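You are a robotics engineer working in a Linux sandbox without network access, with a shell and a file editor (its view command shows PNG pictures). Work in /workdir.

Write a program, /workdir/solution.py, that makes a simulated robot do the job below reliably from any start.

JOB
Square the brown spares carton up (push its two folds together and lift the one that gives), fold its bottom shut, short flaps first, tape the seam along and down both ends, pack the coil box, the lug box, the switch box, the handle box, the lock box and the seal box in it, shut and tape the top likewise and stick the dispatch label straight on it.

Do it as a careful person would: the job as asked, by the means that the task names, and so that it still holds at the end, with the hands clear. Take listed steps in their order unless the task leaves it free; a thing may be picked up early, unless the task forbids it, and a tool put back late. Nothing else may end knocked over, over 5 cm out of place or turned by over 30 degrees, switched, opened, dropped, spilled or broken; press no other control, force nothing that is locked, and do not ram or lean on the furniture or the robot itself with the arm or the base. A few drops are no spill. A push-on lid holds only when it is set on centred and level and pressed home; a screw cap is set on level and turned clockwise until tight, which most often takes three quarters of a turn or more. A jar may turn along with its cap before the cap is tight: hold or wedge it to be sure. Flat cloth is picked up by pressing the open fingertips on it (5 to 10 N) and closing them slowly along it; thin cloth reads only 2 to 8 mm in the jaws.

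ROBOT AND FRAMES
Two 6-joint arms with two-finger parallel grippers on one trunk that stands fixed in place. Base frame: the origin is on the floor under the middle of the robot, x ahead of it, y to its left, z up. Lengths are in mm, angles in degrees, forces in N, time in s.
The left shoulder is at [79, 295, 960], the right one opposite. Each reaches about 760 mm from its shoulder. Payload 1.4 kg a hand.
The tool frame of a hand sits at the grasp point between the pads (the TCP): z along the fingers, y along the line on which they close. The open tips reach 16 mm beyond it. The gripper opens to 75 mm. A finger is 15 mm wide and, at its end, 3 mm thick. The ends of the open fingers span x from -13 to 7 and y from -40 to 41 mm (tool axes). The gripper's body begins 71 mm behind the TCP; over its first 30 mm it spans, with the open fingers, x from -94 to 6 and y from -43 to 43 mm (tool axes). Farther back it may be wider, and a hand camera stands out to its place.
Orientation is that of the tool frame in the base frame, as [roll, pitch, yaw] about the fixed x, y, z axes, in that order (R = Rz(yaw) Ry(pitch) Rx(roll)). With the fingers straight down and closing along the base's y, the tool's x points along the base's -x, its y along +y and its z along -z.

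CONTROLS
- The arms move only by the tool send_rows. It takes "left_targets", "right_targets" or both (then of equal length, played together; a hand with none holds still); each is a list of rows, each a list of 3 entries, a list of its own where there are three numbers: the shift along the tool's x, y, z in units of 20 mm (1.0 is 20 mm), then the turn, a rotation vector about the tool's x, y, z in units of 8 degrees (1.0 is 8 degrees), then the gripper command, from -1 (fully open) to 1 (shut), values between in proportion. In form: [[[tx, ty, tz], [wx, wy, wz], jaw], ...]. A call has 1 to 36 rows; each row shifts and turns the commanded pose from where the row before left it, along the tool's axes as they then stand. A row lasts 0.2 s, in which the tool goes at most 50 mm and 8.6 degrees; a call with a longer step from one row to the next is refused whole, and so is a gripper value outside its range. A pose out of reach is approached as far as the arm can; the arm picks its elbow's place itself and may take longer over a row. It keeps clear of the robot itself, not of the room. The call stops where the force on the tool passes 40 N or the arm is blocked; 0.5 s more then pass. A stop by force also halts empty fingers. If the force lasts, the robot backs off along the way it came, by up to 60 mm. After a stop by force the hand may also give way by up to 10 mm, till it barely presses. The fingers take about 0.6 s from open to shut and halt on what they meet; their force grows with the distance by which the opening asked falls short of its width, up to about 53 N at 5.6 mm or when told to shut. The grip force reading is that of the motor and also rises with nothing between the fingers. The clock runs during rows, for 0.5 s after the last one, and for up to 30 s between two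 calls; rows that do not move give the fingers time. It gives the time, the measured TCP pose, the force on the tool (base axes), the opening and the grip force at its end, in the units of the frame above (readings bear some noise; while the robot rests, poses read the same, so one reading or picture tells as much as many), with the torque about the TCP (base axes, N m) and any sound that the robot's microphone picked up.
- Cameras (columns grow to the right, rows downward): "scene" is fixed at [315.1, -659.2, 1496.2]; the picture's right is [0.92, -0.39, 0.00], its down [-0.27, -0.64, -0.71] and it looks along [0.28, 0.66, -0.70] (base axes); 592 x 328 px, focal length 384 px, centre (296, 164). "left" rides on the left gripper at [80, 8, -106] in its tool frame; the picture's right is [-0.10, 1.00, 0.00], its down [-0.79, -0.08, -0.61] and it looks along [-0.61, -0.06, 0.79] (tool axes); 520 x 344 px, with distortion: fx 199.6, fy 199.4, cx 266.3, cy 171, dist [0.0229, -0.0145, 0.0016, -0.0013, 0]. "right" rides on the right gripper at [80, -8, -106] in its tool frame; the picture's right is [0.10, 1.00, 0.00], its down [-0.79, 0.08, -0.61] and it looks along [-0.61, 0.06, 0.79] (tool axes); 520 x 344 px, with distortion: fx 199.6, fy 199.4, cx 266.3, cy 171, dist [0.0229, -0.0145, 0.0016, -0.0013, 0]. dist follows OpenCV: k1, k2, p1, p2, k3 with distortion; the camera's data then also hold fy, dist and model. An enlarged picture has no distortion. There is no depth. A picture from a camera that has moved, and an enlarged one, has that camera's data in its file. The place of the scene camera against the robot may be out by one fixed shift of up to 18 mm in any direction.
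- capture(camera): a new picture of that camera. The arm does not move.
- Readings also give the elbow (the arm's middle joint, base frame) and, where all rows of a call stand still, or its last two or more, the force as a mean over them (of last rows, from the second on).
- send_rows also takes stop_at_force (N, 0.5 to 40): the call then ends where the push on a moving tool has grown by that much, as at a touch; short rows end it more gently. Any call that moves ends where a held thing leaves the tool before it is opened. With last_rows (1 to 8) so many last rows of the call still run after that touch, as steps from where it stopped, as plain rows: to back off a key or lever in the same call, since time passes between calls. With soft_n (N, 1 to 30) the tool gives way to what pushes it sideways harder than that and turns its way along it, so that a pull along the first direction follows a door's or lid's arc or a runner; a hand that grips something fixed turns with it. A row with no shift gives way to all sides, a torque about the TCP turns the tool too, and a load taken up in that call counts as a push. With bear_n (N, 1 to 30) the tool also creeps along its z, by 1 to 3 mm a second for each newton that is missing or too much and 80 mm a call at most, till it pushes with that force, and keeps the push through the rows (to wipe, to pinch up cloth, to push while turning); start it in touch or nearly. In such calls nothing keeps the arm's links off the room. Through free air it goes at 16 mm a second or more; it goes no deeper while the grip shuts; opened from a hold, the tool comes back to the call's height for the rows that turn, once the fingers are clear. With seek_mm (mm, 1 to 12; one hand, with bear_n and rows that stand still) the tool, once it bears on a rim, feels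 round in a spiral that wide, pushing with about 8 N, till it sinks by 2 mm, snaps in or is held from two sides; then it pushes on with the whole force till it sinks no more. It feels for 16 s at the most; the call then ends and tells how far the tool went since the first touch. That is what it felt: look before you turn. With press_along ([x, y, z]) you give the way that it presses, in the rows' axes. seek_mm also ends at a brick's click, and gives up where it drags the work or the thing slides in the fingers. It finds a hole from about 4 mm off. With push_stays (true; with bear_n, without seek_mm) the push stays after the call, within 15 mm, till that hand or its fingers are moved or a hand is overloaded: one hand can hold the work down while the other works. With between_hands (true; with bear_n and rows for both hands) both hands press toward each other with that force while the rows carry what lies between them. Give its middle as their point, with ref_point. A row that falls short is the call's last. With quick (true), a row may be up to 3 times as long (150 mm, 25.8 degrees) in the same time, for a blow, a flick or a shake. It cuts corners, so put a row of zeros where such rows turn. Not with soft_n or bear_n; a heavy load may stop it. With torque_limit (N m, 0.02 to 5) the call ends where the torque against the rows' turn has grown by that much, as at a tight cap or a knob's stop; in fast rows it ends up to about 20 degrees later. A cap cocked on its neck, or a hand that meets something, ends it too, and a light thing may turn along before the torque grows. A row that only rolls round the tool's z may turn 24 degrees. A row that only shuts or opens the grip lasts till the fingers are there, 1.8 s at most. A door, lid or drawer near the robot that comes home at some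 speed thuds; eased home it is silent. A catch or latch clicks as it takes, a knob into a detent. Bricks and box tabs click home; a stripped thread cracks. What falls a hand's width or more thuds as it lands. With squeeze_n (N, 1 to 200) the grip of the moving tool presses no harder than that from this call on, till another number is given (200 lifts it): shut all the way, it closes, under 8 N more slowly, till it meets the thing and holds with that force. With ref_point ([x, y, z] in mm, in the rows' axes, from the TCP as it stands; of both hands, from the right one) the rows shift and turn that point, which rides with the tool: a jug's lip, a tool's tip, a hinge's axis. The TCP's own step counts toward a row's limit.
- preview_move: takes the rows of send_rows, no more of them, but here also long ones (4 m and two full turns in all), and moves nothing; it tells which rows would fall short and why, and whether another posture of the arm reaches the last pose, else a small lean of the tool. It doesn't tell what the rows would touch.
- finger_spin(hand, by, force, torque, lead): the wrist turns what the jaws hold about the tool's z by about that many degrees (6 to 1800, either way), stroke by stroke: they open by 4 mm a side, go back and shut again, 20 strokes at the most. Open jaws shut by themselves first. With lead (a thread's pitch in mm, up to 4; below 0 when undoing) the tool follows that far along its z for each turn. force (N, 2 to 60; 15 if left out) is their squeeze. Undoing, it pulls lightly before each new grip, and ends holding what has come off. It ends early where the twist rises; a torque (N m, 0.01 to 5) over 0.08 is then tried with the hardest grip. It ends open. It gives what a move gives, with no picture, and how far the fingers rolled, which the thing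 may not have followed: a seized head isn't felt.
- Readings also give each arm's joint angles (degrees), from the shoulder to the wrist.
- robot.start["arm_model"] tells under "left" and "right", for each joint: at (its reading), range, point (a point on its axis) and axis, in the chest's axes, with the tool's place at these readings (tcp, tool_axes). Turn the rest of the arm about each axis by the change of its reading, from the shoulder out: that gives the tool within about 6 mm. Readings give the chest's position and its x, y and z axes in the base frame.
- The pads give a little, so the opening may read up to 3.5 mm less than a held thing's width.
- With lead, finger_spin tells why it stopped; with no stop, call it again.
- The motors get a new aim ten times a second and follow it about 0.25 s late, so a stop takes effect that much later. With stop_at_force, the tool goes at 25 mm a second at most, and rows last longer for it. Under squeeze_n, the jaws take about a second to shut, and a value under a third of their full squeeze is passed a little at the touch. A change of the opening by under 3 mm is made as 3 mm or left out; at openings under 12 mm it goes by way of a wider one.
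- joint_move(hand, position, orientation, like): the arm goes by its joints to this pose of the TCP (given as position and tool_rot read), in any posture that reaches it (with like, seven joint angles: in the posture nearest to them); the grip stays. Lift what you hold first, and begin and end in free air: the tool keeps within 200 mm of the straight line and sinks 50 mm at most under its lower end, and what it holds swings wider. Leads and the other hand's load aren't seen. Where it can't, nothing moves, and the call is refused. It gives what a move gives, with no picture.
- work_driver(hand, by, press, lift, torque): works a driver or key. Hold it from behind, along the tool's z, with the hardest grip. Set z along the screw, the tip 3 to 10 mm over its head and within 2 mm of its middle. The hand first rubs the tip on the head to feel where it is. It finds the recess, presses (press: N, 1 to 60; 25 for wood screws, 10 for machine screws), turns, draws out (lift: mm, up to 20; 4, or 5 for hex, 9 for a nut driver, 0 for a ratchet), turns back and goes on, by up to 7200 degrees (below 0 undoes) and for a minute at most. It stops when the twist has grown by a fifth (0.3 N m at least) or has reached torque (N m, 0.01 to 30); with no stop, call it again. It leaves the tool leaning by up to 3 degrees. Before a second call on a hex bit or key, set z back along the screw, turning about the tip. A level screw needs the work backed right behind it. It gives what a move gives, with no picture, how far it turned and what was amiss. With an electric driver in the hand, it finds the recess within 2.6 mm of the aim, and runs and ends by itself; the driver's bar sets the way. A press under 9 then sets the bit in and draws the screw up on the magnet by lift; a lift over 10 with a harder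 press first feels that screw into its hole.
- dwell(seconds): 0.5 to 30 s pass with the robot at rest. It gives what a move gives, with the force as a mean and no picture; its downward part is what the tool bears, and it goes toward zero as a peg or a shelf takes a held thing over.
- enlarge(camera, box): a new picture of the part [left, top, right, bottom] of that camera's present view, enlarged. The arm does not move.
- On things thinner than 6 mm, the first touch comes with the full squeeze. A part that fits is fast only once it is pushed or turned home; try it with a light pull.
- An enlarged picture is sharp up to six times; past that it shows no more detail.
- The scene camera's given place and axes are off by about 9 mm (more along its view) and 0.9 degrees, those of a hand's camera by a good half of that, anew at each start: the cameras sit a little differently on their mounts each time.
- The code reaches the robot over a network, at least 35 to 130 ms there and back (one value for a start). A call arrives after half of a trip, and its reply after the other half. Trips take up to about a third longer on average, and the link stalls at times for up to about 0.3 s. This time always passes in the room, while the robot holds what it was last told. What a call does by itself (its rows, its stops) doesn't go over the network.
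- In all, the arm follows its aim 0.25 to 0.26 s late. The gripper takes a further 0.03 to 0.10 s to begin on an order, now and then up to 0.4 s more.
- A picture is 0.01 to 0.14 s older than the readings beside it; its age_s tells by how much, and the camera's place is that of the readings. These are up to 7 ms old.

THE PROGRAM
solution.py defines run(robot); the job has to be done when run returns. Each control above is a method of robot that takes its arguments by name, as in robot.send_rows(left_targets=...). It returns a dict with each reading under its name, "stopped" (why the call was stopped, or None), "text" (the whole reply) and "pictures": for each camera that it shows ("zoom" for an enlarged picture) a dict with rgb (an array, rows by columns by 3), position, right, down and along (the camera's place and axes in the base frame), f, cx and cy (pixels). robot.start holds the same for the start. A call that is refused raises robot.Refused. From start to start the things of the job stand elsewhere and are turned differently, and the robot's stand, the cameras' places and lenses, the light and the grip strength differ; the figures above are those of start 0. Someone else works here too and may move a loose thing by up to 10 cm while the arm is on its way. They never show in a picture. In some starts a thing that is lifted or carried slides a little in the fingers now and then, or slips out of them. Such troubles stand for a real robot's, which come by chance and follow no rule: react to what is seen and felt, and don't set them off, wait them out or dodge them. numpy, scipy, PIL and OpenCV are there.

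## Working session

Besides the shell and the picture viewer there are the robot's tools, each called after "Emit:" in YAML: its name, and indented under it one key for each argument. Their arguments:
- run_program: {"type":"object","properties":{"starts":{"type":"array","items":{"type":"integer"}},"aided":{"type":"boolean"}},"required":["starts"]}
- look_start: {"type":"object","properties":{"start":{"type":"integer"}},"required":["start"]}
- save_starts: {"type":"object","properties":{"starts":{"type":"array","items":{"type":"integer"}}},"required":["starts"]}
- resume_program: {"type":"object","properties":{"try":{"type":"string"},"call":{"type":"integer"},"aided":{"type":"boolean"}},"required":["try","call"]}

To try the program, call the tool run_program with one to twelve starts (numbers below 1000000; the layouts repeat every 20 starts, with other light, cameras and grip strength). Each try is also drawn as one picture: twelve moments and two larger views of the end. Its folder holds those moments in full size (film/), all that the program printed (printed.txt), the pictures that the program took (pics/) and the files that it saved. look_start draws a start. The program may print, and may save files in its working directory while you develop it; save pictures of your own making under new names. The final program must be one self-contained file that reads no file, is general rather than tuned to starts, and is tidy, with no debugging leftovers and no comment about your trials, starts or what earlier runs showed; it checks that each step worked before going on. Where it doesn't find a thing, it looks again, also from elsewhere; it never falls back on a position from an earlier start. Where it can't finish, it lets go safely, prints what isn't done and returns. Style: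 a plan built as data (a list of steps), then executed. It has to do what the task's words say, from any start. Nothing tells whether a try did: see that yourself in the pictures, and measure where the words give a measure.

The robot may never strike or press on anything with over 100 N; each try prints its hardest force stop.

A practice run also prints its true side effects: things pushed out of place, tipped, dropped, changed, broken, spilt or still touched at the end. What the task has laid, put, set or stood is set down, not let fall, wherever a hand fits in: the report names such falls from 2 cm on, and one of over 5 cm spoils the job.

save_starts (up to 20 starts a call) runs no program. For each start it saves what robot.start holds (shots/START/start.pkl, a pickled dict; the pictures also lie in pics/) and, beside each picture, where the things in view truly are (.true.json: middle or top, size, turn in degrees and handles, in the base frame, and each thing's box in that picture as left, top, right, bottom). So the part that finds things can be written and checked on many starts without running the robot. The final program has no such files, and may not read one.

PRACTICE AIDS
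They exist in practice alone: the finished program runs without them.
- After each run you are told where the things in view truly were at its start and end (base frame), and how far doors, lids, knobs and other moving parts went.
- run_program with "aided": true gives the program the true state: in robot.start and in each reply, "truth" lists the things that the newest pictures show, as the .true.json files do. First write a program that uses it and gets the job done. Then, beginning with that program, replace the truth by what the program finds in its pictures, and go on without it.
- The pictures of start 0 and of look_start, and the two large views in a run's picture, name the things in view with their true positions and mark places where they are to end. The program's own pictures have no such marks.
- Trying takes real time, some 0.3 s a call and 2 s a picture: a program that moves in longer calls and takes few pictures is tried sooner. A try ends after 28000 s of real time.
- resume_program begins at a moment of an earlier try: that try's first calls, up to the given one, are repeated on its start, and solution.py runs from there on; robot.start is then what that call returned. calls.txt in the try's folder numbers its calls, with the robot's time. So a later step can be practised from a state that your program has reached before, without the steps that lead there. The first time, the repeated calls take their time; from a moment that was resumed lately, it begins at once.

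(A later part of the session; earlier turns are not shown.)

```bash
cd /workdir/dev; ls; wc -l src/*.py; cat b.py; head -c 600 /workdir/solution.py
```

```text
L.py
b.py
ba0.py
ba1.py
body.py
cache
dry.py
dry2.py
e1.py
e10.py
e11.py
e12.py
e13.py
e14.py
e15.py
e16.py
e2.py
e3.py
e4.py
e5.py
e6.py
e7.py
e8.py
e9.py
ed.py
expo.py
f1.py
feas.py
fmap.py
g1.py
g2.py
g3.py
gdry.py
gfar.py
go.py
gset.py
gx.py
kin.py
lat.py
lay.py
lg
lib0.py
lint.py
mk.sh
mont.py
mv.py
o1
o2
ortho0.py
p1.py
p2.py
s1.py
sm
src
t1.py
t2.py
t3.py
t4.py
t_.py
tail.py
why.py
x_.py
y1.py
y2.py
y3.py
y_.py
z_.py
   147 src/10_geometry.py
   350 src/20_arm.py
   218 src/25_things.py
   145 src/30_camera.py
   192 src/35_finding.py
   144 src/37_calibration.py
   247 src/40_job.py
   266 src/50_boxes.py
   353 src/60_carton.py
   346 src/70_taping.py
    83 src/75_packing.py
   144 src/80_label.py
   123 src/90_plan.py
  2758 total
"b.py EXP [RUN:CALL[:STOP[:FROM]]]... : build a dev solution.py"
import sys,glob,base64,zlib
extra=''.join(a+'\n' for a in sys.argv if '=' in a); sys.argv=[a for a in sys.argv if '=' not in a]
src=''.join(open(f).read() for f in sorted(glob.glob('/workdir/dev/src/*.py')))
if sys.argv[1]=='final': out=''.join(l for l in src.splitlines(True) if not l.lstrip().startswith('log(')).rstrip()+'\n'
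else:
    res={}
    import re
    for spec in sys.argv[2:]:   # RUN:CALL[:STOP[:FROM]]
        run,n,*more=spec.split(':'); d='/workdir/runs/'+run
        t=float(re.search(rf'CHECKPOINT {n} .*t (\S+)',open(d+'/log.txt').read())[1])
        res[t]=(int(n),base64.b64encode(zlib.compress(open(f'{d}/state{n}.pkl','rb').read())),*map(int,more))
    out="__name__='L';"+src+f'RESUME={res!r}\n'+open('/workdir/dev/tail.py').read()+open('/workdir/dev/why.py').read()+open(f'/workdir/dev/{sys.argv[1]}.py').read()+extra
compile(out,'s','exec'); open('/workdir/solution.py','w').write(out)
import subprocess
r=subprocess.run([sys.executable,'-c','''
import runpy,pickle,os
os.chdir('/tmp')
class R:
    start=pickle.load(open('/workdir/shots/0/start.pkl','rb')); Refused=KeyError
    def __getattr__(s,k):
        def f(**kw): print('smoke ok',k,flush=True); os._exit(0)
        return f
runpy.run_path('/workdir/solution.py')['run'](R()); print(open('log.txt').read()[-600:])
'''],capture_output=True,text=True); print((r.stdout+r.stderr)[-700:].strip())
__name__='L';"""Erect a flat carton, pack six boxes in it, tape it shut and label it.

Lengths are in mm, angles in degrees, forces in N and torques in N m, in the base frame unless told otherwise.
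The job is the list PLAN at the end of this file; run() works through it and checks every step.
"""
import itertools
from contextlib import suppress
from copy import copy
from dataclasses import dataclass, replace
from functools import cached_property
from typing import Callable, NamedTuple

import cv2
import numpy as np
from scipy.spatial.transform import Rotation

X, Y, Z = np.eye(3)
ZERO = np.zer
```

Emit:
run_program:
  starts: [101,102,103,104,105,106,107,108,109,111]
  aided: true

```text
start 101: the program ran to its end; ended at 2126 s after 1337 calls; force stops 0; side effects: none; picture: runs/100_start101/film.png
truly, at the start (base frame, mm): brown spares carton middle [473.0, -253.0, 742.0], turned -69.0 degrees; coil box middle [376.0, 134.0, 759.0], turned -79.0 degrees; brown spares carton inside top [432.0, -269.0, 818.0], turned -69.0 degrees; lug box middle [480.0, -70.0, 757.0], turned 107.0 degrees; switch box middle [493.0, 8.0, 755.0], turned 84.0 degrees; handle box middle [289.0, 201.0, 754.0], turned 7.0 degrees; lock box middle [527.0, 136.0, 753.0], turned -146.0 degrees; seal box middle [388.0, -55.0, 752.0], turned -110.0 degrees; dispatch label middle [644.0, -12.0, 815.0], turned -64.0 degrees; brown spares carton left bottom flap middle [381.0, -251.0, 748.0], turned to 0.0 degrees (shut 90.0, open 0.0); brown spares carton front bottom flap middle [391.0, -286.0, 742.0], turned to 0.0 degrees (shut 90.0, open 0.0); brown spares carton left wall middle [460.0, -221.0, 748.0], turned to 2.0 degrees (shut 90.0, open 0.0); brown spares carton left top flap middle [540.0, -190.0, 748.0], turned to 0.0 degrees (shut 90.0, open 0.0); brown spares carton back bottom flap middle [445.0, -425.0, 751.0], turned to 0.0 degrees (shut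 90.0, open 0.0); brown spares carton front top flap middle [556.0, -221.0, 742.0], turned to 0.0 degrees (shut 90.0, open 0.0); brown spares carton back wall middle [528.0, -393.0, 751.0], turned to 178.0 degrees (shut 90.0, open 0.0)
truly, at the end (base frame, mm): brown spares carton middle [450.0, -98.0, 792.0], turned -34.0 degrees; seal box middle [490.0, -183.0, 759.0], turned -124.0 degrees; dispatch label middle [431.0, -138.0, 845.0], turned -123.0 degrees; brown spares carton back top flap middle [390.0, -197.0, 843.0], turned to 90.3 degrees (shut 90.0, open 0.0); brown spares carton left top flap middle [349.0, -121.0, 839.0], turned to 90.0 degrees (shut 90.0, open 0.0); brown spares carton back wall middle [369.0, -229.0, 792.0], turned to 92.5 degrees (shut 90.0, open 0.0); brown spares carton front top flap middle [428.0, -130.0, 843.0], turned to 90.2 degrees (shut 90.0, open 0.0); brown spares carton left wall middle [317.0, -101.0, 792.0], turned to 87.5 degrees (shut 90.0, open 0.0); brown spares carton right top flap middle [470.0, -206.0, 839.0], turned to 90.0 degrees (shut 90.0, open 0.0); brown spares carton right wall middle [502.0, -226.0, 792.0], turned to 87.5 degrees (shut 90.0, open 0.0); brown spares carton front bottom flap middle [428.0, -130.0, 742.0], turned to 90.0 degrees (shut 90.0, open 0.0)
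truly, parts that move: brown spares carton left bottom flap turns from 90 (shut) to 0 (open) degrees: 0 at the start, 0 to 89.8 on the way, 89.7 at the end; brown spares carton front bottom flap turns from 90 (shut) to 0 (open) degrees: 0 at the start, 0 to 90.1 on the way, 90 at the end; brown spares carton left wall turns from 90 (shut) to 0 (open) degrees: 2 at the start, 2 to 87.5 on the way, 87.5 at the end; brown spares carton left top flap turns from 90 (shut) to 0 (open) degrees: 0 at the start, -1.2 to 143.6 on the way, 90 at the end; brown spares carton back bottom flap turns from 90 (shut) to 0 (open) degrees: 0 at the start, 0 to 90.1 on the way, 90 at the end; brown spares carton front top flap turns from 90 (shut) to 0 (open) degrees: 0 at the start, 0 to 90.3 on the way, 90.2 at the end; brown spares carton back wall turns from 90 (shut) to 0 (open) degrees: 178 at the start, 92.5 to 178 on the way, 92.5 at the end; brown spares carton back top flap turns from 90 (shut) to 0 (open) degrees: 0 at the start, -0.2 to 90.4 on the way, 90.3 at the end

start 102: the program ran to its end; ended at 1394 s after 919 calls; force stops 0; side effects: none; picture: runs/100_start102/film.png
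truly, at the start (base frame, mm): brown spares carton middle [533.0, -142.0, 742.0], turned -89.0 degrees; coil box middle [425.0, 47.0, 759.0], turned -75.0 degrees; brown spares carton inside top [488.0, -142.0, 818.0], turned -89.0 degrees; lug box middle [541.0, 16.0, 757.0], turned 76.0 degrees; switch box middle [563.0, 116.0, 755.0], turned -78.0 degrees; handle box middle [483.0, 281.0, 754.0], turned -143.0 degrees; lock box middle [474.0, 166.0, 753.0], turned 32.0 degrees; seal box middle [580.0, 278.0, 752.0], turned -9.0 degrees; dispatch label middle [691.0, 117.0, 815.0], turned -68.0 degrees; brown spares carton left bottom flap middle [447.0, -108.0, 748.0], turned to 0.0 degrees (shut 90.0, open 0.0); brown spares carton front bottom flap middle [444.0, -143.0, 742.0], turned to 0.0 degrees (shut 90.0, open 0.0); brown spares carton back bottom flap middle [446.0, -293.0, 751.0], turned to 0.0 degrees (shut 90.0, open 0.0); brown spares carton left wall middle [532.0, -107.0, 748.0], turned to 2.0 degrees (shut 90.0, open 0.0); brown spares carton right bottom flap middle [450.0, -328.0, 744.0], turned to -0.0 degrees (shut 90.0, open 0.0); brown spares carton back wall middle [535.0, -292.0, 751.0], turned to 178.0 degrees (shut 90.0, open 0.0); brown spares carton right wall middle [535.0, -327.0, 744.0], turned to 2.0 degrees (shut 90.0, open 0.0)
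truly, at the end (base frame, mm): brown spares carton middle [527.0, -144.0, 792.0], turned -93.0 degrees; coil box middle [433.0, 128.0, 773.0], turned -45.0 degrees; lug box middle [399.0, 222.0, 757.0], turned 180.0 degrees; switch box middle [563.0, 116.0, 755.0], turned -78.0 degrees; handle box middle [483.0, 281.0, 754.0], turned -143.0 degrees; lock box middle [474.0, 166.0, 753.0], turned 31.0 degrees; seal box middle [580.0, 278.0, 752.0], turned -9.0 degrees; dispatch label middle [691.0, 117.0, 815.0], turned -68.0 degrees; brown spares carton back top flap middle [373.0, -143.0, 881.0], turned to -0.6 degrees (shut 90.0, open 0.0); brown spares carton right top flap middle [445.0, -256.0, 877.0], turned to -0.0 degrees (shut 90.0, open 0.0); brown spares carton left top flap middle [455.0, -32.0, 877.0], turned to 0.0 degrees (shut 90.0, open 0.0); brown spares carton back wall middle [373.0, -143.0, 792.0], turned to 92.6 degrees (shut 90.0, open 0.0); brown spares carton right wall middle [445.0, -256.0, 792.0], turned to 87.4 degrees (shut 90.0, open 0.0); brown spares carton left wall middle [455.0, -32.0, 792.0], turned to 87.4 degrees (shut 90.0, open 0.0); brown spares carton front top flap middle [526.0, -144.0, 881.0], turned to 1.1 degrees (shut 90.0, open 0.0); brown spares carton right bottom flap middle [445.0, -217.0, 746.0], turned to 89.9 degrees (shut 90.0, open 0.0)
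truly, parts that move: brown spares carton left bottom flap turns from 90 (shut) to 0 (open) degrees: 0 at the start, -0.1 to 148.5 on the way, 89.9 at the end; brown spares carton front bottom flap turns from 90 (shut) to 0 (open) degrees: 0 at the start, -1.5 to 90.3 on the way, 90.2 at the end; brown spares carton back bottom flap turns from 90 (shut) to 0 (open) degrees: 0 at the start, -1.5 to 90.3 on the way, 90.2 at the end; brown spares carton left wall turns from 90 (shut) to 0 (open) degrees: 2 at the start, 2 to 102 on the way, 87.4 at the end; brown spares carton right bottom flap turns from 90 (shut) to 0 (open) degrees: -0 at the start, -0 to 145.8 on the way, 89.9 at the end; brown spares carton back wall turns from 90 (shut) to 0 (open) degrees: 178 at the start, 45 to 178 on the way, 92.6 at the end; brown spares carton right wall turns from 90 (shut) to 0 (open) degrees: 2 at the start, 2 to 135 on the way, 87.4 at the end; brown spares carton left top flap turns from 90 (shut) to 0 (open) degrees: 0 at the start, 0 to 0 on the way, 0 at the end
FAILED 19 pack the coil box

start 103: the program ran to its end; ended at 2092 s after 1346 calls; force stops 0; side effects: none; picture: runs/100_start103/film.png
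truly, at the start (base frame, mm): brown spares carton middle [504.0, -62.0, 742.0], turned -91.0 degrees; coil box middle [543.0, 224.0, 759.0], turned 28.0 degrees; brown spares carton inside top [459.0, -61.0, 818.0], turned -91.0 degrees; lug box middle [555.0, 121.0, 757.0], turned -178.0 degrees; switch box middle [622.0, 124.0, 755.0], turned 11.0 degrees; handle box middle [501.0, 379.0, 754.0], turned 161.0 degrees; lock box middle [386.0, 300.0, 753.0], turned 24.0 degrees; seal box middle [449.0, 172.0, 752.0], turned 78.0 degrees; dispatch label middle [644.0, 253.0, 815.0], turned -85.0 degrees; brown spares carton front bottom flap middle [415.0, -61.0, 742.0], turned to 0.0 degrees (shut 90.0, open 0.0); brown spares carton left bottom flap middle [419.0, -25.0, 748.0], turned to 0.0 degrees (shut 90.0, open 0.0); brown spares carton back bottom flap middle [413.0, -210.0, 751.0], turned to 0.0 degrees (shut 90.0, open 0.0); brown spares carton left wall middle [504.0, -26.0, 748.0], turned to 2.0 degrees (shut 90.0, open 0.0); brown spares carton right bottom flap middle [417.0, -246.0, 744.0], turned to -0.0 degrees (shut 90.0, open 0.0); brown spares carton back wall middle [502.0, -211.0, 751.0], turned to 178.0 degrees (shut 90.0, open 0.0); brown spares carton right wall middle [502.0, -247.0, 744.0], turned to 2.0 degrees (shut 90.0, open 0.0)
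truly, at the end (base frame, mm): brown spares carton middle [466.0, -84.0, 792.0], turned -36.0 degrees; seal box middle [504.0, -169.0, 759.0], turned 58.0 degrees; dispatch label middle [442.0, -122.0, 845.0], turned -127.0 degrees; brown spares carton back top flap middle [400.0, -179.0, 843.0], turned to 90.3 degrees (shut 90.0, open 0.0); brown spares carton back wall middle [378.0, -210.0, 792.0], turned to 90.5 degrees (shut 90.0, open 0.0); brown spares carton left top flap middle [362.0, -104.0, 839.0], turned to 90.0 degrees (shut 90.0, open 0.0); brown spares carton right top flap middle [482.0, -190.0, 839.0], turned to 90.0 degrees (shut 90.0, open 0.0); brown spares carton front top flap middle [444.0, -115.0, 843.0], turned to 90.2 degrees (shut 90.0, open 0.0); brown spares carton left wall middle [331.0, -82.0, 792.0], turned to 89.5 degrees (shut 90.0, open 0.0); brown spares carton back bottom flap middle [400.0, -179.0, 742.0], turned to 90.0 degrees (shut 90.0, open 0.0); brown spares carton left bottom flap middle [362.0, -104.0, 745.0], turned to 89.7 degrees (shut 90.0, open 0.0); brown spares carton right wall middle [513.0, -212.0, 792.0], turned to 89.5 degrees (shut 90.0, open 0.0)
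truly, parts that move: brown spares carton front bottom flap turns from 90 (shut) to 0 (open) degrees: 0 at the start, -3.1 to 90.5 on the way, 90 at the end; brown spares carton left bottom flap turns from 90 (shut) to 0 (open) degrees: 0 at the start, 0 to 153.8 on the way, 89.7 at the end; brown spares carton back bottom flap turns from 90 (shut) to 0 (open) degrees: 0 at the start, -3.2 to 90.5 on the way, 90 at the end; brown spares carton left wall turns from 90 (shut) to 0 (open) degrees: 2 at the start, 2 to 101.5 on the way, 89.5 at the end; brown spares carton right bottom flap turns from 90 (shut) to 0 (open) degrees: -0 at the start, -0 to 146.5 on the way, 89.7 at the end; brown spares carton back wall turns from 90 (shut) to 0 (open) degrees: 178 at the start, 45 to 178 on the way, 90.5 at the end; brown spares carton right wall turns from 90 (shut) to 0 (open) degrees: 2 at the start, 2 to 135 on the way, 89.5 at the end; brown spares carton left top flap turns from 90 (shut) to 0 (open) degrees: 0 at the start, -0.5 to 136.4 on the way, 90 at the end

start 104: the program ran to its end; ended at 1177 s after 782 calls; force stops 0; side effects: coil box was let fall 3 cm into its place; picture: runs/100_start104/film.png
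truly, at the start (base frame, mm): brown spares carton middle [432.0, -178.0, 742.0], turned -59.0 degrees; coil box middle [429.0, 105.0, 759.0], turned 74.0 degrees; brown spares carton inside top [394.0, -201.0, 818.0], turned -59.0 degrees; lug box middle [565.0, 81.0, 757.0], turned 92.0 degrees; switch box middle [570.0, 300.0, 755.0], turned -180.0 degrees; handle box middle [360.0, -18.0, 754.0], turned -90.0 degrees; lock box middle [365.0, 205.0, 753.0], turned -146.0 degrees; seal box middle [337.0, 109.0, 752.0], turned -66.0 degrees; dispatch label middle [654.0, 66.0, 815.0], turned -95.0 degrees; brown spares carton left bottom flap middle [341.0, -191.0, 748.0], turned to 0.0 degrees (shut 90.0, open 0.0); brown spares carton left wall middle [414.0, -148.0, 748.0], turned to 2.0 degrees (shut 90.0, open 0.0); brown spares carton front bottom flap middle [356.0, -223.0, 742.0], turned to 0.0 degrees (shut 90.0, open 0.0); brown spares carton left top flap middle [487.0, -104.0, 748.0], turned to 0.0 degrees (shut 90.0, open 0.0); brown spares carton front top flap middle [508.0, -132.0, 742.0], turned to 0.0 degrees (shut 90.0, open 0.0); brown spares carton back bottom flap middle [433.0, -352.0, 751.0], turned to 0.0 degrees (shut 90.0, open 0.0); brown spares carton back wall middle [509.0, -306.0, 751.0], turned to 178.0 degrees (shut 90.0, open 0.0)
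truly, at the end (base frame, mm): brown spares carton middle [481.0, -140.0, 792.0], turned -89.0 degrees; coil box middle [405.0, 216.0, 778.0], turned 83.0 degrees; lug box middle [544.0, 147.0, 757.0], turned 60.0 degrees; switch box middle [570.0, 300.0, 755.0], turned -180.0 degrees; handle box middle [346.0, 298.0, 758.0], turned 136.0 degrees; lock box middle [365.0, 204.0, 753.0], turned -145.0 degrees; seal box middle [469.0, 195.0, 752.0], turned -180.0 degrees; dispatch label middle [654.0, 66.0, 815.0], turned -95.0 degrees; brown spares carton back top flap middle [328.0, -143.0, 881.0], turned to 0.9 degrees (shut 90.0, open 0.0); brown spares carton right top flap middle [407.0, -253.0, 877.0], turned to -0.0 degrees (shut 90.0, open 0.0); brown spares carton left top flap middle [403.0, -30.0, 877.0], turned to 0.0 degrees (shut 90.0, open 0.0); brown spares carton back wall middle [328.0, -143.0, 792.0], turned to 90.4 degrees (shut 90.0, open 0.0); brown spares carton right wall middle [406.0, -253.0, 792.0], turned to 89.6 degrees (shut 90.0, open 0.0); brown spares carton front top flap middle [480.0, -140.0, 881.0], turned to 1.3 degrees (shut 90.0, open 0.0); brown spares carton left wall middle [403.0, -30.0, 792.0], turned to 89.6 degrees (shut 90.0, open 0.0); brown spares carton right bottom flap middle [406.0, -215.0, 746.0], turned to 90.0 degrees (shut 90.0, open 0.0)
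truly, parts that move: brown spares carton left bottom flap turns from 90 (shut) to 0 (open) degrees: 0 at the start, 0 to 150.5 on the way, 90 at the end; brown spares carton left wall turns from 90 (shut) to 0 (open) degrees: 2 at the start, 2 to 102.1 on the way, 89.6 at the end; brown spares carton front bottom flap turns from 90 (shut) to 0 (open) degrees: 0 at the start, -1.7 to 90.4 on the way, 90.3 at the end; brown spares carton left top flap turns from 90 (shut) to 0 (open) degrees: 0 at the start, 0 to 0 on the way, 0 at the end; brown spares carton front top flap turns from 90 (shut) to 0 (open) degrees: 0 at the start, 0 to 1.7 on the way, 1.3 at the end; brown spares carton back bottom flap turns from 90 (shut) to 0 (open) degrees: 0 at the start, -1.8 to 90.4 on the way, 90.3 at the end; brown spares carton back wall turns from 90 (shut) to 0 (open) degrees: 178 at the start, 45 to 178 on the way, 90.4 at the end; brown spares carton back top flap turns from 90 (shut) to 0 (open) degrees: 0 at the start, -0.2 to 1.7 on the way, 0.9 at the end
FAILED 19 pack the coil box

start 105: the program ran to its end; ended at 2240 s after 1376 calls; force stops 0; side effects: none; picture: runs/100_start105/film.png
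truly, at the start (base frame, mm): brown spares carton middle [520.0, -180.0, 742.0], turned -92.0 degrees; coil box middle [556.0, 253.0, 759.0], turned -175.0 degrees; brown spares carton inside top [475.0, -178.0, 818.0], turned -92.0 degrees; lug box middle [531.0, 6.0, 757.0], turned -16.0 degrees; switch box middle [646.0, 160.0, 755.0], turned 164.0 degrees; handle box middle [419.0, 165.0, 754.0], turned -153.0 degrees; lock box middle [434.0, 65.0, 753.0], turned -102.0 degrees; seal box middle [452.0, -4.0, 752.0], turned 55.0 degrees; dispatch label middle [680.0, 4.0, 815.0], turned -60.0 degrees; brown spares carton front bottom flap middle [431.0, -177.0, 742.0], turned to 0.0 degrees (shut 90.0, open 0.0); brown spares carton left bottom flap middle [436.0, -142.0, 748.0], turned to 0.0 degrees (shut 90.0, open 0.0); brown spares carton back bottom flap middle [426.0, -327.0, 751.0], turned to 0.0 degrees (shut 90.0, open 0.0); brown spares carton left wall middle [521.0, -144.0, 748.0], turned to 2.0 degrees (shut 90.0, open 0.0); brown spares carton back wall middle [515.0, -329.0, 751.0], turned to 178.0 degrees (shut 90.0, open 0.0); brown spares carton left top flap middle [605.0, -147.0, 748.0], turned to 0.0 degrees (shut 90.0, open 0.0); brown spares carton front top flap middle [608.0, -182.0, 742.0], turned to 0.0 degrees (shut 90.0, open 0.0)
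truly, at the end (base frame, mm): brown spares carton middle [470.0, -78.0, 792.0], turned -34.0 degrees; seal box middle [510.0, -163.0, 759.0], turned 58.0 degrees; dispatch label middle [439.0, -108.0, 845.0], turned -123.0 degrees; brown spares carton back top flap middle [409.0, -176.0, 843.0], turned to 90.3 degrees (shut 90.0, open 0.0); brown spares carton left top flap middle [368.0, -101.0, 839.0], turned to 90.0 degrees (shut 90.0, open 0.0); brown spares carton back wall middle [388.0, -208.0, 792.0], turned to 91.5 degrees (shut 90.0, open 0.0); brown spares carton right top flap middle [490.0, -185.0, 839.0], turned to 90.0 degrees (shut 90.0, open 0.0); brown spares carton front top flap middle [449.0, -110.0, 843.0], turned to 90.2 degrees (shut 90.0, open 0.0); brown spares carton left wall middle [336.0, -81.0, 792.0], turned to 88.5 degrees (shut 90.0, open 0.0); brown spares carton back bottom flap middle [409.0, -176.0, 742.0], turned to 90.0 degrees (shut 90.0, open 0.0); brown spares carton right wall middle [522.0, -206.0, 792.0], turned to 88.5 degrees (shut 90.0, open 0.0)
truly, parts that move: brown spares carton front bottom flap turns from 90 (shut) to 0 (open) degrees: 0 at the start, 0 to 90.5 on the way, 90 at the end; brown spares carton left bottom flap turns from 90 (shut) to 0 (open) degrees: 0 at the start, 0 to 152.7 on the way, 89.7 at the end; brown spares carton back bottom flap turns from 90 (shut) to 0 (open) degrees: 0 at the start, 0 to 90.5 on the way, 90 at the end; brown spares carton left wall turns from 90 (shut) to 0 (open) degrees: 2 at the start, 2 to 101.3 on the way, 88.5 at the end; brown spares carton back wall turns from 90 (shut) to 0 (open) degrees: 178 at the start, 45 to 178 on the way, 91.5 at the end; brown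 spares carton left top flap turns from 90 (shut) to 0 (open) degrees: 0 at the start, -1.3 to 143.5 on the way, 90 at the end; brown spares carton front top flap turns from 90 (shut) to 0 (open) degrees: 0 at the start, 0 to 90.3 on the way, 90.2 at the end; brown spares carton back top flap turns from 90 (shut) to 0 (open) degrees: 0 at the start, -0.2 to 90.3 on the way, 90.3 at the end

start 106: the program ran to its end; ended at 1656 s after 1151 calls; force stops 0; side effects: lug box was let fall 3 cm into its place; picture: runs/100_start106/film.png
truly, at the start (base frame, mm): brown spares carton middle [520.0, -268.0, 742.0], turned -88.0 degrees; coil box middle [464.0, 77.0, 759.0], turned -10.0 degrees; brown spares carton inside top [476.0, -270.0, 818.0], turned -88.0 degrees; lug box middle [620.0, -49.0, 757.0], turned -61.0 degrees; switch box middle [547.0, 81.0, 755.0], turned 48.0 degrees; handle box middle [552.0, 213.0, 754.0], turned -30.0 degrees; lock box middle [514.0, -19.0, 753.0], turned -16.0 degrees; seal box middle [407.0, -3.0, 752.0], turned 99.0 degrees; dispatch label middle [695.0, 114.0, 815.0], turned -105.0 degrees; brown spares carton left bottom flap middle [434.0, -236.0, 748.0], turned to 0.0 degrees (shut 90.0, open 0.0); brown spares carton front bottom flap middle [431.0, -271.0, 742.0], turned to 0.0 degrees (shut 90.0, open 0.0); brown spares carton left wall middle [519.0, -233.0, 748.0], turned to 2.0 degrees (shut 90.0, open 0.0); brown spares carton back bottom flap middle [436.0, -421.0, 751.0], turned to 0.0 degrees (shut 90.0, open 0.0); brown spares carton right bottom flap middle [441.0, -456.0, 744.0], turned to -0.0 degrees (shut 90.0, open 0.0); brown spares carton back wall middle [525.0, -418.0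, 751.0], turned to 178.0 degrees (shut 90.0, open 0.0); brown spares carton left top flap middle [604.0, -231.0, 748.0], turned to 0.0 degrees (shut 90.0, open 0.0)
truly, at the end (base frame, mm): brown spares carton middle [521.0, -143.0, 792.0], turned -90.0 degrees; lug box middle [458.0, 134.0, 783.0], turned -52.0 degrees; switch box middle [573.0, 122.0, 755.0], turned 120.0 degrees; handle box middle [552.0, 213.0, 754.0], turned -30.0 degrees; lock box middle [476.0, 146.0, 753.0], turned -39.0 degrees; seal box middle [398.0, 141.0, 752.0], turned 1.0 degrees; dispatch label middle [695.0, 114.0, 815.0], turned -105.0 degrees; brown spares carton back top flap middle [367.0, -143.0, 881.0], turned to 0.3 degrees (shut 90.0, open 0.0); brown spares carton right top flap middle [443.0, -255.0, 877.0], turned to 0.0 degrees (shut 90.0, open 0.0); brown spares carton left top flap middle [444.0, -31.0, 877.0], turned to 0.0 degrees (shut 90.0, open 0.0); brown spares carton back wall middle [367.0, -143.0, 792.0], turned to 90.3 degrees (shut 90.0, open 0.0); brown spares carton right wall middle [443.0, -255.0, 792.0], turned to 89.7 degrees (shut 90.0, open 0.0); brown spares carton front top flap middle [520.0, -143.0, 881.0], turned to 0.9 degrees (shut 90.0, open 0.0); brown spares carton left wall middle [444.0, -31.0, 792.0], turned to 89.7 degrees (shut 90.0, open 0.0); brown spares carton right bottom flap middle [443.0, -216.0, 746.0], turned to 90.0 degrees (shut 90.0, open 0.0)
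truly, parts that move: brown spares carton left bottom flap turns from 90 (shut) to 0 (open) degrees: 0 at the start, 0 to 152.5 on the way, 90 at the end; brown spares carton front bottom flap turns from 90 (shut) to 0 (open) degrees: 0 at the start, -3.7 to 90.5 on the way, 90.3 at the end; brown spares carton left wall turns from 90 (shut) to 0 (open) degrees: 2 at the start, 2 to 101.7 on the way, 89.7 at the end; brown spares carton back bottom flap turns from 90 (shut) to 0 (open) degrees: 0 at the start, -4.2 to 90.5 on the way, 90.3 at the end; brown spares carton right bottom flap turns from 90 (shut) to 0 (open) degrees: -0 at the start, -0 to 144.3 on the way, 90 at the end; brown spares carton back wall turns from 90 (shut) to 0 (open) degrees: 178 at the start, 45 to 178 on the way, 90.3 at the end; brown spares carton left top flap turns from 90 (shut) to 0 (open) degrees: 0 at the start, 0 to 0 on the way, 0 at the end; brown spares carton right wall turns from 90 (shut) to 0 (open) degrees: 2 at the start, 2 to 135 on the way, 89.7 at the end
FAILED 20 pack the lug box

start 107: the program ran to its end; ended at 1261 s after 832 calls; force stops 0; side effects: spares lug box was dropped, not set down; lug box was let fall 6 cm into its place; picture: runs/100_start107/film.png
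truly, at the start (base frame, mm): brown spares carton middle [430.0, -90.0, 742.0], turned -90.0 degrees; coil box middle [488.0, 293.0, 759.0], turned -1.0 degrees; brown spares carton inside top [385.0, -90.0, 818.0], turned -90.0 degrees; lug box middle [342.0, 326.0, 757.0], turned 164.0 degrees; switch box middle [434.0, 60.0, 755.0], turned 12.0 degrees; handle box middle [275.0, 266.0, 754.0], turned -1.0 degrees; lock box middle [288.0, 160.0, 753.0], turned 34.0 degrees; seal box middle [414.0, 139.0, 752.0], turned 17.0 degrees; dispatch label middle [590.0, 130.0, 815.0], turned -90.0 degrees; brown spares carton front bottom flap middle [341.0, -90.0, 742.0], turned to 0.0 degrees (shut 90.0, open 0.0); brown spares carton left bottom flap middle [345.0, -55.0, 748.0], turned to 0.0 degrees (shut 90.0, open 0.0); brown spares carton back bottom flap middle [341.0, -240.0, 751.0], turned to 0.0 degrees (shut 90.0, open 0.0); brown spares carton left wall middle [430.0, -55.0, 748.0], turned to 2.0 degrees (shut 90.0, open 0.0); brown spares carton back wall middle [430.0, -240.0, 751.0], turned to 178.0 degrees (shut 90.0, open 0.0); brown spares carton right bottom flap middle [345.0, -275.0, 744.0], turned to -0.0 degrees (shut 90.0, open 0.0); brown spares carton right wall middle [430.0, -275.0, 744.0], turned to 2.0 degrees (shut 90.0, open 0.0)
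truly, at the end (base frame, mm): brown spares carton middle [477.0, -151.0, 792.0], turned -92.0 degrees; coil box middle [372.0, -149.0, 765.0], turned 177.0 degrees; lug box middle [347.0, 176.0, 773.0], turned 110.0 degrees; switch box middle [406.0, 204.0, 760.0], turned -97.0 degrees; handle box middle [275.0, 266.0, 754.0], turned -1.0 degrees; lock box middle [288.0, 160.0, 753.0], turned 34.0 degrees; seal box middle [413.0, 139.0, 752.0], turned 17.0 degrees; dispatch label middle [590.0, 130.0, 815.0], turned -90.0 degrees; brown spares carton back top flap middle [323.0, -144.0, 881.0], turned to 0.0 degrees (shut 90.0, open 0.0); brown spares carton right top flap middle [396.0, -259.0, 877.0], turned to -0.0 degrees (shut 90.0, open 0.0); brown spares carton left top flap middle [404.0, -36.0, 877.0], turned to -0.0 degrees (shut 90.0, open 0.0); brown spares carton right wall middle [395.0, -259.0, 792.0], turned to 90.2 degrees (shut 90.0, open 0.0); brown spares carton back wall middle [323.0, -144.0, 792.0], turned to 89.8 degrees (shut 90.0, open 0.0); brown spares carton front top flap middle [476.0, -151.0, 881.0], turned to 0.9 degrees (shut 90.0, open 0.0); brown spares carton left wall middle [404.0, -36.0, 792.0], turned to 90.2 degrees (shut 90.0, open 0.0); brown spares carton right bottom flap middle [397.0, -221.0, 746.0], turned to 90.0 degrees (shut 90.0, open 0.0)
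truly, parts that move: brown spares carton front bottom flap turns from 90 (shut) to 0 (open) degrees: 0 at the start, -1.5 to 90.5 on the way, 90.3 at the end; brown spares carton left bottom flap turns from 90 (shut) to 0 (open) degrees: 0 at the start, 0 to 152.5 on the way, 90 at the end; brown spares carton back bottom flap turns from 90 (shut) to 0 (open) degrees: 0 at the start, -1.3 to 90.5 on the way, 90.3 at the end; brown spares carton left wall turns from 90 (shut) to 0 (open) degrees: 2 at the start, 2 to 101.5 on the way, 90.2 at the end; brown spares carton back wall turns from 90 (shut) to 0 (open) degrees: 178 at the start, 45 to 178 on the way, 89.8 at the end; brown spares carton right bottom flap turns from 90 (shut) to 0 (open) degrees: -0 at the start, -0 to 148.4 on the way, 90 at the end; brown spares carton right wall turns from 90 (shut) to 0 (open) degrees: 2 at the start, 2 to 135 on the way, 90.2 at the end; brown spares carton left top flap turns from 90 (shut) to 0 (open) degrees: 0 at the start, 0 to 0 on the way, -0 at the end
FAILED 20 pack the lug box

start 108: the program ran to its end; ended at 2023 s after 1257 calls; force stops 0; side effects: none; picture: runs/100_start108/film.png
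truly, at the start (base frame, mm): brown spares carton middle [444.0, -76.0, 742.0], turned -75.0 degrees; coil box middle [467.0, 178.0, 759.0], turned 159.0 degrees; brown spares carton inside top [401.0, -88.0, 818.0], turned -75.0 degrees; lug box middle [581.0, 239.0, 757.0], turned 72.0 degrees; switch box middle [602.0, 9.0, 755.0], turned -126.0 degrees; handle box middle [410.0, 379.0, 754.0], turned 63.0 degrees; lock box middle [517.0, 337.0, 753.0], turned -123.0 degrees; seal box middle [363.0, 180.0, 752.0], turned -20.0 degrees; dispatch label middle [620.0, 129.0, 815.0], turned -96.0 degrees; brown spares carton left bottom flap middle [353.0, -64.0, 748.0], turned to 0.0 degrees (shut 90.0, open 0.0); brown spares carton front bottom flap middle [358.0, -99.0, 742.0], turned to 0.0 degrees (shut 90.0, open 0.0); brown spares carton left wall middle [435.0, -42.0, 748.0], turned to 2.0 degrees (shut 90.0, open 0.0); brown spares carton back bottom flap middle [397.0, -244.0, 751.0], turned to 0.0 degrees (shut 90.0, open 0.0); brown spares carton left top flap middle [517.0, -20.0, 748.0], turned to 0.0 degrees (shut 90.0, open 0.0); brown spares carton back wall middle [483.0, -221.0, 751.0], turned to 178.0 degrees (shut 90.0, open 0.0); brown spares carton front top flap middle [530.0, -53.0, 742.0], turned to 0.0 degrees (shut 90.0, open 0.0)
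truly, at the end (base frame, mm): brown spares carton middle [468.0, -75.0, 792.0], turned -35.0 degrees; seal box middle [510.0, -159.0, 759.0], turned 57.0 degrees; dispatch label middle [444.0, -115.0, 845.0], turned -125.0 degrees; brown spares carton back top flap middle [408.0, -173.0, 843.0], turned to 90.2 degrees (shut 90.0, open 0.0); brown spares carton left top flap middle [367.0, -96.0, 839.0], turned to 89.9 degrees (shut 90.0, open 0.0); brown spares carton back wall middle [386.0, -205.0, 792.0], turned to 92.5 degrees (shut 90.0, open 0.0); brown spares carton right top flap middle [487.0, -183.0, 839.0], turned to 89.9 degrees (shut 90.0, open 0.0); brown spares carton front top flap middle [446.0, -106.0, 843.0], turned to 90.2 degrees (shut 90.0, open 0.0); brown spares carton left wall middle [335.0, -76.0, 792.0], turned to 87.5 degrees (shut 90.0, open 0.0); brown spares carton right wall middle [519.0, -203.0, 792.0], turned to 87.5 degrees (shut 90.0, open 0.0)
truly, parts that move: brown spares carton left bottom flap turns from 90 (shut) to 0 (open) degrees: 0 at the start, 0 to 152.3 on the way, 89.7 at the end; brown spares carton front bottom flap turns from 90 (shut) to 0 (open) degrees: 0 at the start, 0 to 90.4 on the way, 90 at the end; brown spares carton left wall turns from 90 (shut) to 0 (open) degrees: 2 at the start, 2 to 101 on the way, 87.5 at the end; brown spares carton back bottom flap turns from 90 (shut) to 0 (open) degrees: 0 at the start, 0 to 90.4 on the way, 90 at the end; brown spares carton left top flap turns from 90 (shut) to 0 (open) degrees: 0 at the start, -1 to 143.6 on the way, 89.9 at the end; brown spares carton back wall turns from 90 (shut) to 0 (open) degrees: 178 at the start, 45 to 178 on the way, 92.5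 at the end; brown spares carton front top flap turns from 90 (shut) to 0 (open) degrees: 0 at the start, -0.4 to 90.3 on the way, 90.2 at the end; brown spares carton back top flap turns from 90 (shut) to 0 (open) degrees: 0 at the start, 0 to 90.3 on the way, 90.2 at the end

start 109: the program ran to its end; ended at 2300 s after 1444 calls; force stops 0; side effects: none; picture: runs/100_start109/film.png
truly, at the start (base frame, mm): brown spares carton middle [477.0, -241.0, 742.0], turned -77.0 degrees; coil box middle [449.0, 150.0, 759.0], turned 6.0 degrees; brown spares carton inside top [434.0, -250.0, 818.0], turned -77.0 degrees; lug box middle [576.0, 98.0, 757.0], turned 117.0 degrees; switch box middle [470.0, -58.0, 755.0], turned 173.0 degrees; handle box middle [336.0, 131.0, 754.0], turned -73.0 degrees; lock box middle [420.0, 55.0, 753.0], turned -129.0 degrees; seal box middle [327.0, -99.0, 752.0], turned 79.0 degrees; dispatch label middle [563.0, -22.0, 815.0], turned -85.0 degrees; brown spares carton front bottom flap middle [391.0, -260.0, 742.0], turned to 0.0 degrees (shut 90.0, open 0.0); brown spares carton left bottom flap middle [387.0, -225.0, 748.0], turned to 0.0 degrees (shut 90.0, open 0.0); brown spares carton back bottom flap middle [424.0, -406.0, 751.0], turned to 0.0 degrees (shut 90.0, open 0.0); brown spares carton left wall middle [470.0, -206.0, 748.0], turned to 2.0 degrees (shut 90.0, open 0.0); brown spares carton back wall middle [510.0, -387.0, 751.0], turned to 178.0 degrees (shut 90.0, open 0.0); brown spares carton left top flap middle [553.0, -188.0, 748.0], turned to 0.0 degrees (shut 90.0, open 0.0); brown spares carton front top flap middle [564.0, -221.0, 742.0], turned to 0.0 degrees (shut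 90.0, open 0.0)
truly, at the end (base frame, mm): brown spares carton middle [469.0, -99.0, 792.0], turned -33.0 degrees; seal box middle [512.0, -182.0, 759.0], turned 57.0 degrees; dispatch label middle [449.0, -139.0, 845.0], turned -123.0 degrees; brown spares carton back top flap middle [406.0, -196.0, 843.0], turned to 90.2 degrees (shut 90.0, open 0.0); brown spares carton left top flap middle [366.0, -122.0, 839.0], turned to 89.9 degrees (shut 90.0, open 0.0); brown spares carton back wall middle [385.0, -227.0, 792.0], turned to 90.3 degrees (shut 90.0, open 0.0); brown spares carton front top flap middle [448.0, -131.0, 843.0], turned to 90.2 degrees (shut 90.0, open 0.0); brown spares carton left wall middle [334.0, -102.0, 792.0], turned to 89.7 degrees (shut 90.0, open 0.0); brown spares carton right top flap middle [488.0, -204.0, 839.0], turned to 89.9 degrees (shut 90.0, open 0.0); brown spares carton back bottom flap middle [406.0, -196.0, 742.0], turned to 90.0 degrees (shut 90.0, open 0.0); brown spares carton right wall middle [520.0, -225.0, 792.0], turned to 89.7 degrees (shut 90.0, open 0.0)
truly, parts that move: brown spares carton front bottom flap turns from 90 (shut) to 0 (open) degrees: 0 at the start, 0 to 90.3 on the way, 90 at the end; brown spares carton left bottom flap turns from 90 (shut) to 0 (open) degrees: 0 at the start, 0 to 148 on the way, 89.7 at the end; brown spares carton back bottom flap turns from 90 (shut) to 0 (open) degrees: 0 at the start, 0 to 90.3 on the way, 90 at the end; brown spares carton left wall turns from 90 (shut) to 0 (open) degrees: 2 at the start, 2 to 102.1 on the way, 89.7 at the end; brown spares carton back wall turns from 90 (shut) to 0 (open) degrees: 178 at the start, 45 to 178 on the way, 90.3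 at the end; brown spares carton left top flap turns from 90 (shut) to 0 (open) degrees: 0 at the start, 0 to 143.5 on the way, 89.9 at the end; brown spares carton front top flap turns from 90 (shut) to 0 (open) degrees: 0 at the start, -0.1 to 90.3 on the way, 90.2 at the end; brown spares carton back top flap turns from 90 (shut) to 0 (open) degrees: 0 at the start, -0.2 to 90.3 on the way, 90.2 at the end

start 111: the program ran to its end; ended at 2305 s after 1385 calls; force stops 0; side effects: none; picture: runs/100_start111/film.png
truly, at the start (base frame, mm): brown spares carton middle [515.0, -137.0, 742.0], turned -100.0 degrees; coil box middle [370.0, 344.0, 759.0], turned -166.0 degrees; brown spares carton inside top [471.0, -129.0, 818.0], turned -100.0 degrees; lug box middle [405.0, 119.0, 757.0], turned -59.0 degrees; switch box middle [307.0, 27.0, 755.0], turned -175.0 degrees; handle box middle [320.0, -107.0, 754.0], turned -141.0 degrees; lock box middle [565.0, 335.0, 753.0], turned 125.0 degrees; seal box middle [527.0, 257.0, 752.0], turned 76.0 degrees; dispatch label middle [566.0, 140.0, 815.0], turned -77.0 degrees; brown spares carton front bottom flap middle [427.0, -122.0, 742.0], turned to 0.0 degrees (shut 90.0, open 0.0); brown spares carton left bottom flap middle [437.0, -88.0, 748.0], turned to 0.0 degrees (shut 90.0, open 0.0); brown spares carton back bottom flap middle [402.0, -270.0, 751.0], turned to 0.0 degrees (shut 90.0, open 0.0); brown spares carton left wall middle [521.0, -102.0, 748.0], turned to 2.0 degrees (shut 90.0, open 0.0); brown spares carton back wall middle [490.0, -284.0, 751.0], turned to 178.0 degrees (shut 90.0, open 0.0); brown spares carton left top flap middle [604.0, -116.0, 748.0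], turned to 0.0 degrees (shut 90.0, open 0.0); brown spares carton front top flap middle [602.0, -151.0, 742.0], turned to 0.0 degrees (shut 90.0, open 0.0)
truly, at the end (base frame, mm): brown spares carton middle [469.0, -71.0, 792.0], turned -34.0 degrees; seal box middle [513.0, -154.0, 759.0], turned 55.0 degrees; dispatch label middle [451.0, -102.0, 845.0], turned -125.0 degrees; brown spares carton back top flap middle [410.0, -170.0, 843.0], turned to 90.2 degrees (shut 90.0, open 0.0); brown spares carton left top flap middle [369.0, -94.0, 839.0], turned to 89.9 degrees (shut 90.0, open 0.0); brown spares carton back wall middle [389.0, -202.0, 792.0], turned to 92.5 degrees (shut 90.0, open 0.0); brown spares carton right top flap middle [489.0, -179.0, 839.0], turned to 90.4 degrees (shut 90.0, open 0.0); brown spares carton front top flap middle [448.0, -103.0, 843.0], turned to 90.1 degrees (shut 90.0, open 0.0); brown spares carton left wall middle [336.0, -74.0, 792.0], turned to 87.5 degrees (shut 90.0, open 0.0); label feeder middle [591.0, 145.0, 777.0], turned -77.0 degrees; brown spares carton back bottom flap middle [410.0, -170.0, 742.0], turned to 90.0 degrees (shut 90.0, open 0.0); brown spares carton left bottom flap middle [369.0, -94.0, 745.0], turned to 89.7 degrees (shut 90.0, open 0.0); brown spares carton right wall middle [522.0, -199.0, 792.0], turned to 87.5 degrees (shut 90.0, open 0.0)
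truly, parts that move: brown spares carton front bottom flap turns from 90 (shut) to 0 (open) degrees: 0 at the start, 0 to 90.4 on the way, 90 at the end; brown spares carton left bottom flap turns from 90 (shut) to 0 (open) degrees: 0 at the start, 0 to 152.8 on the way, 89.7 at the end; brown spares carton back bottom flap turns from 90 (shut) to 0 (open) degrees: 0 at the start, 0 to 90.3 on the way, 90 at the end; brown spares carton left wall turns from 90 (shut) to 0 (open) degrees: 2 at the start, 2 to 102.6 on the way, 87.5 at the end; brown spares carton back wall turns from 90 (shut) to 0 (open) degrees: 178 at the start, 45 to 178 on the way, 92.5 at the end; brown spares carton left top flap turns from 90 (shut) to 0 (open) degrees: 0 at the start, -1.3 to 143.6 on the way, 89.9 at the end; brown spares carton front top flap turns from 90 (shut) to 0 (open) degrees: 0 at the start, 0 to 90.3 on the way, 90.1 at the end; brown spares carton back top flap turns from 90 (shut) to 0 (open) degrees: 0 at the start, -0.2 to 90.4 on the way, 90.2 at the end
```

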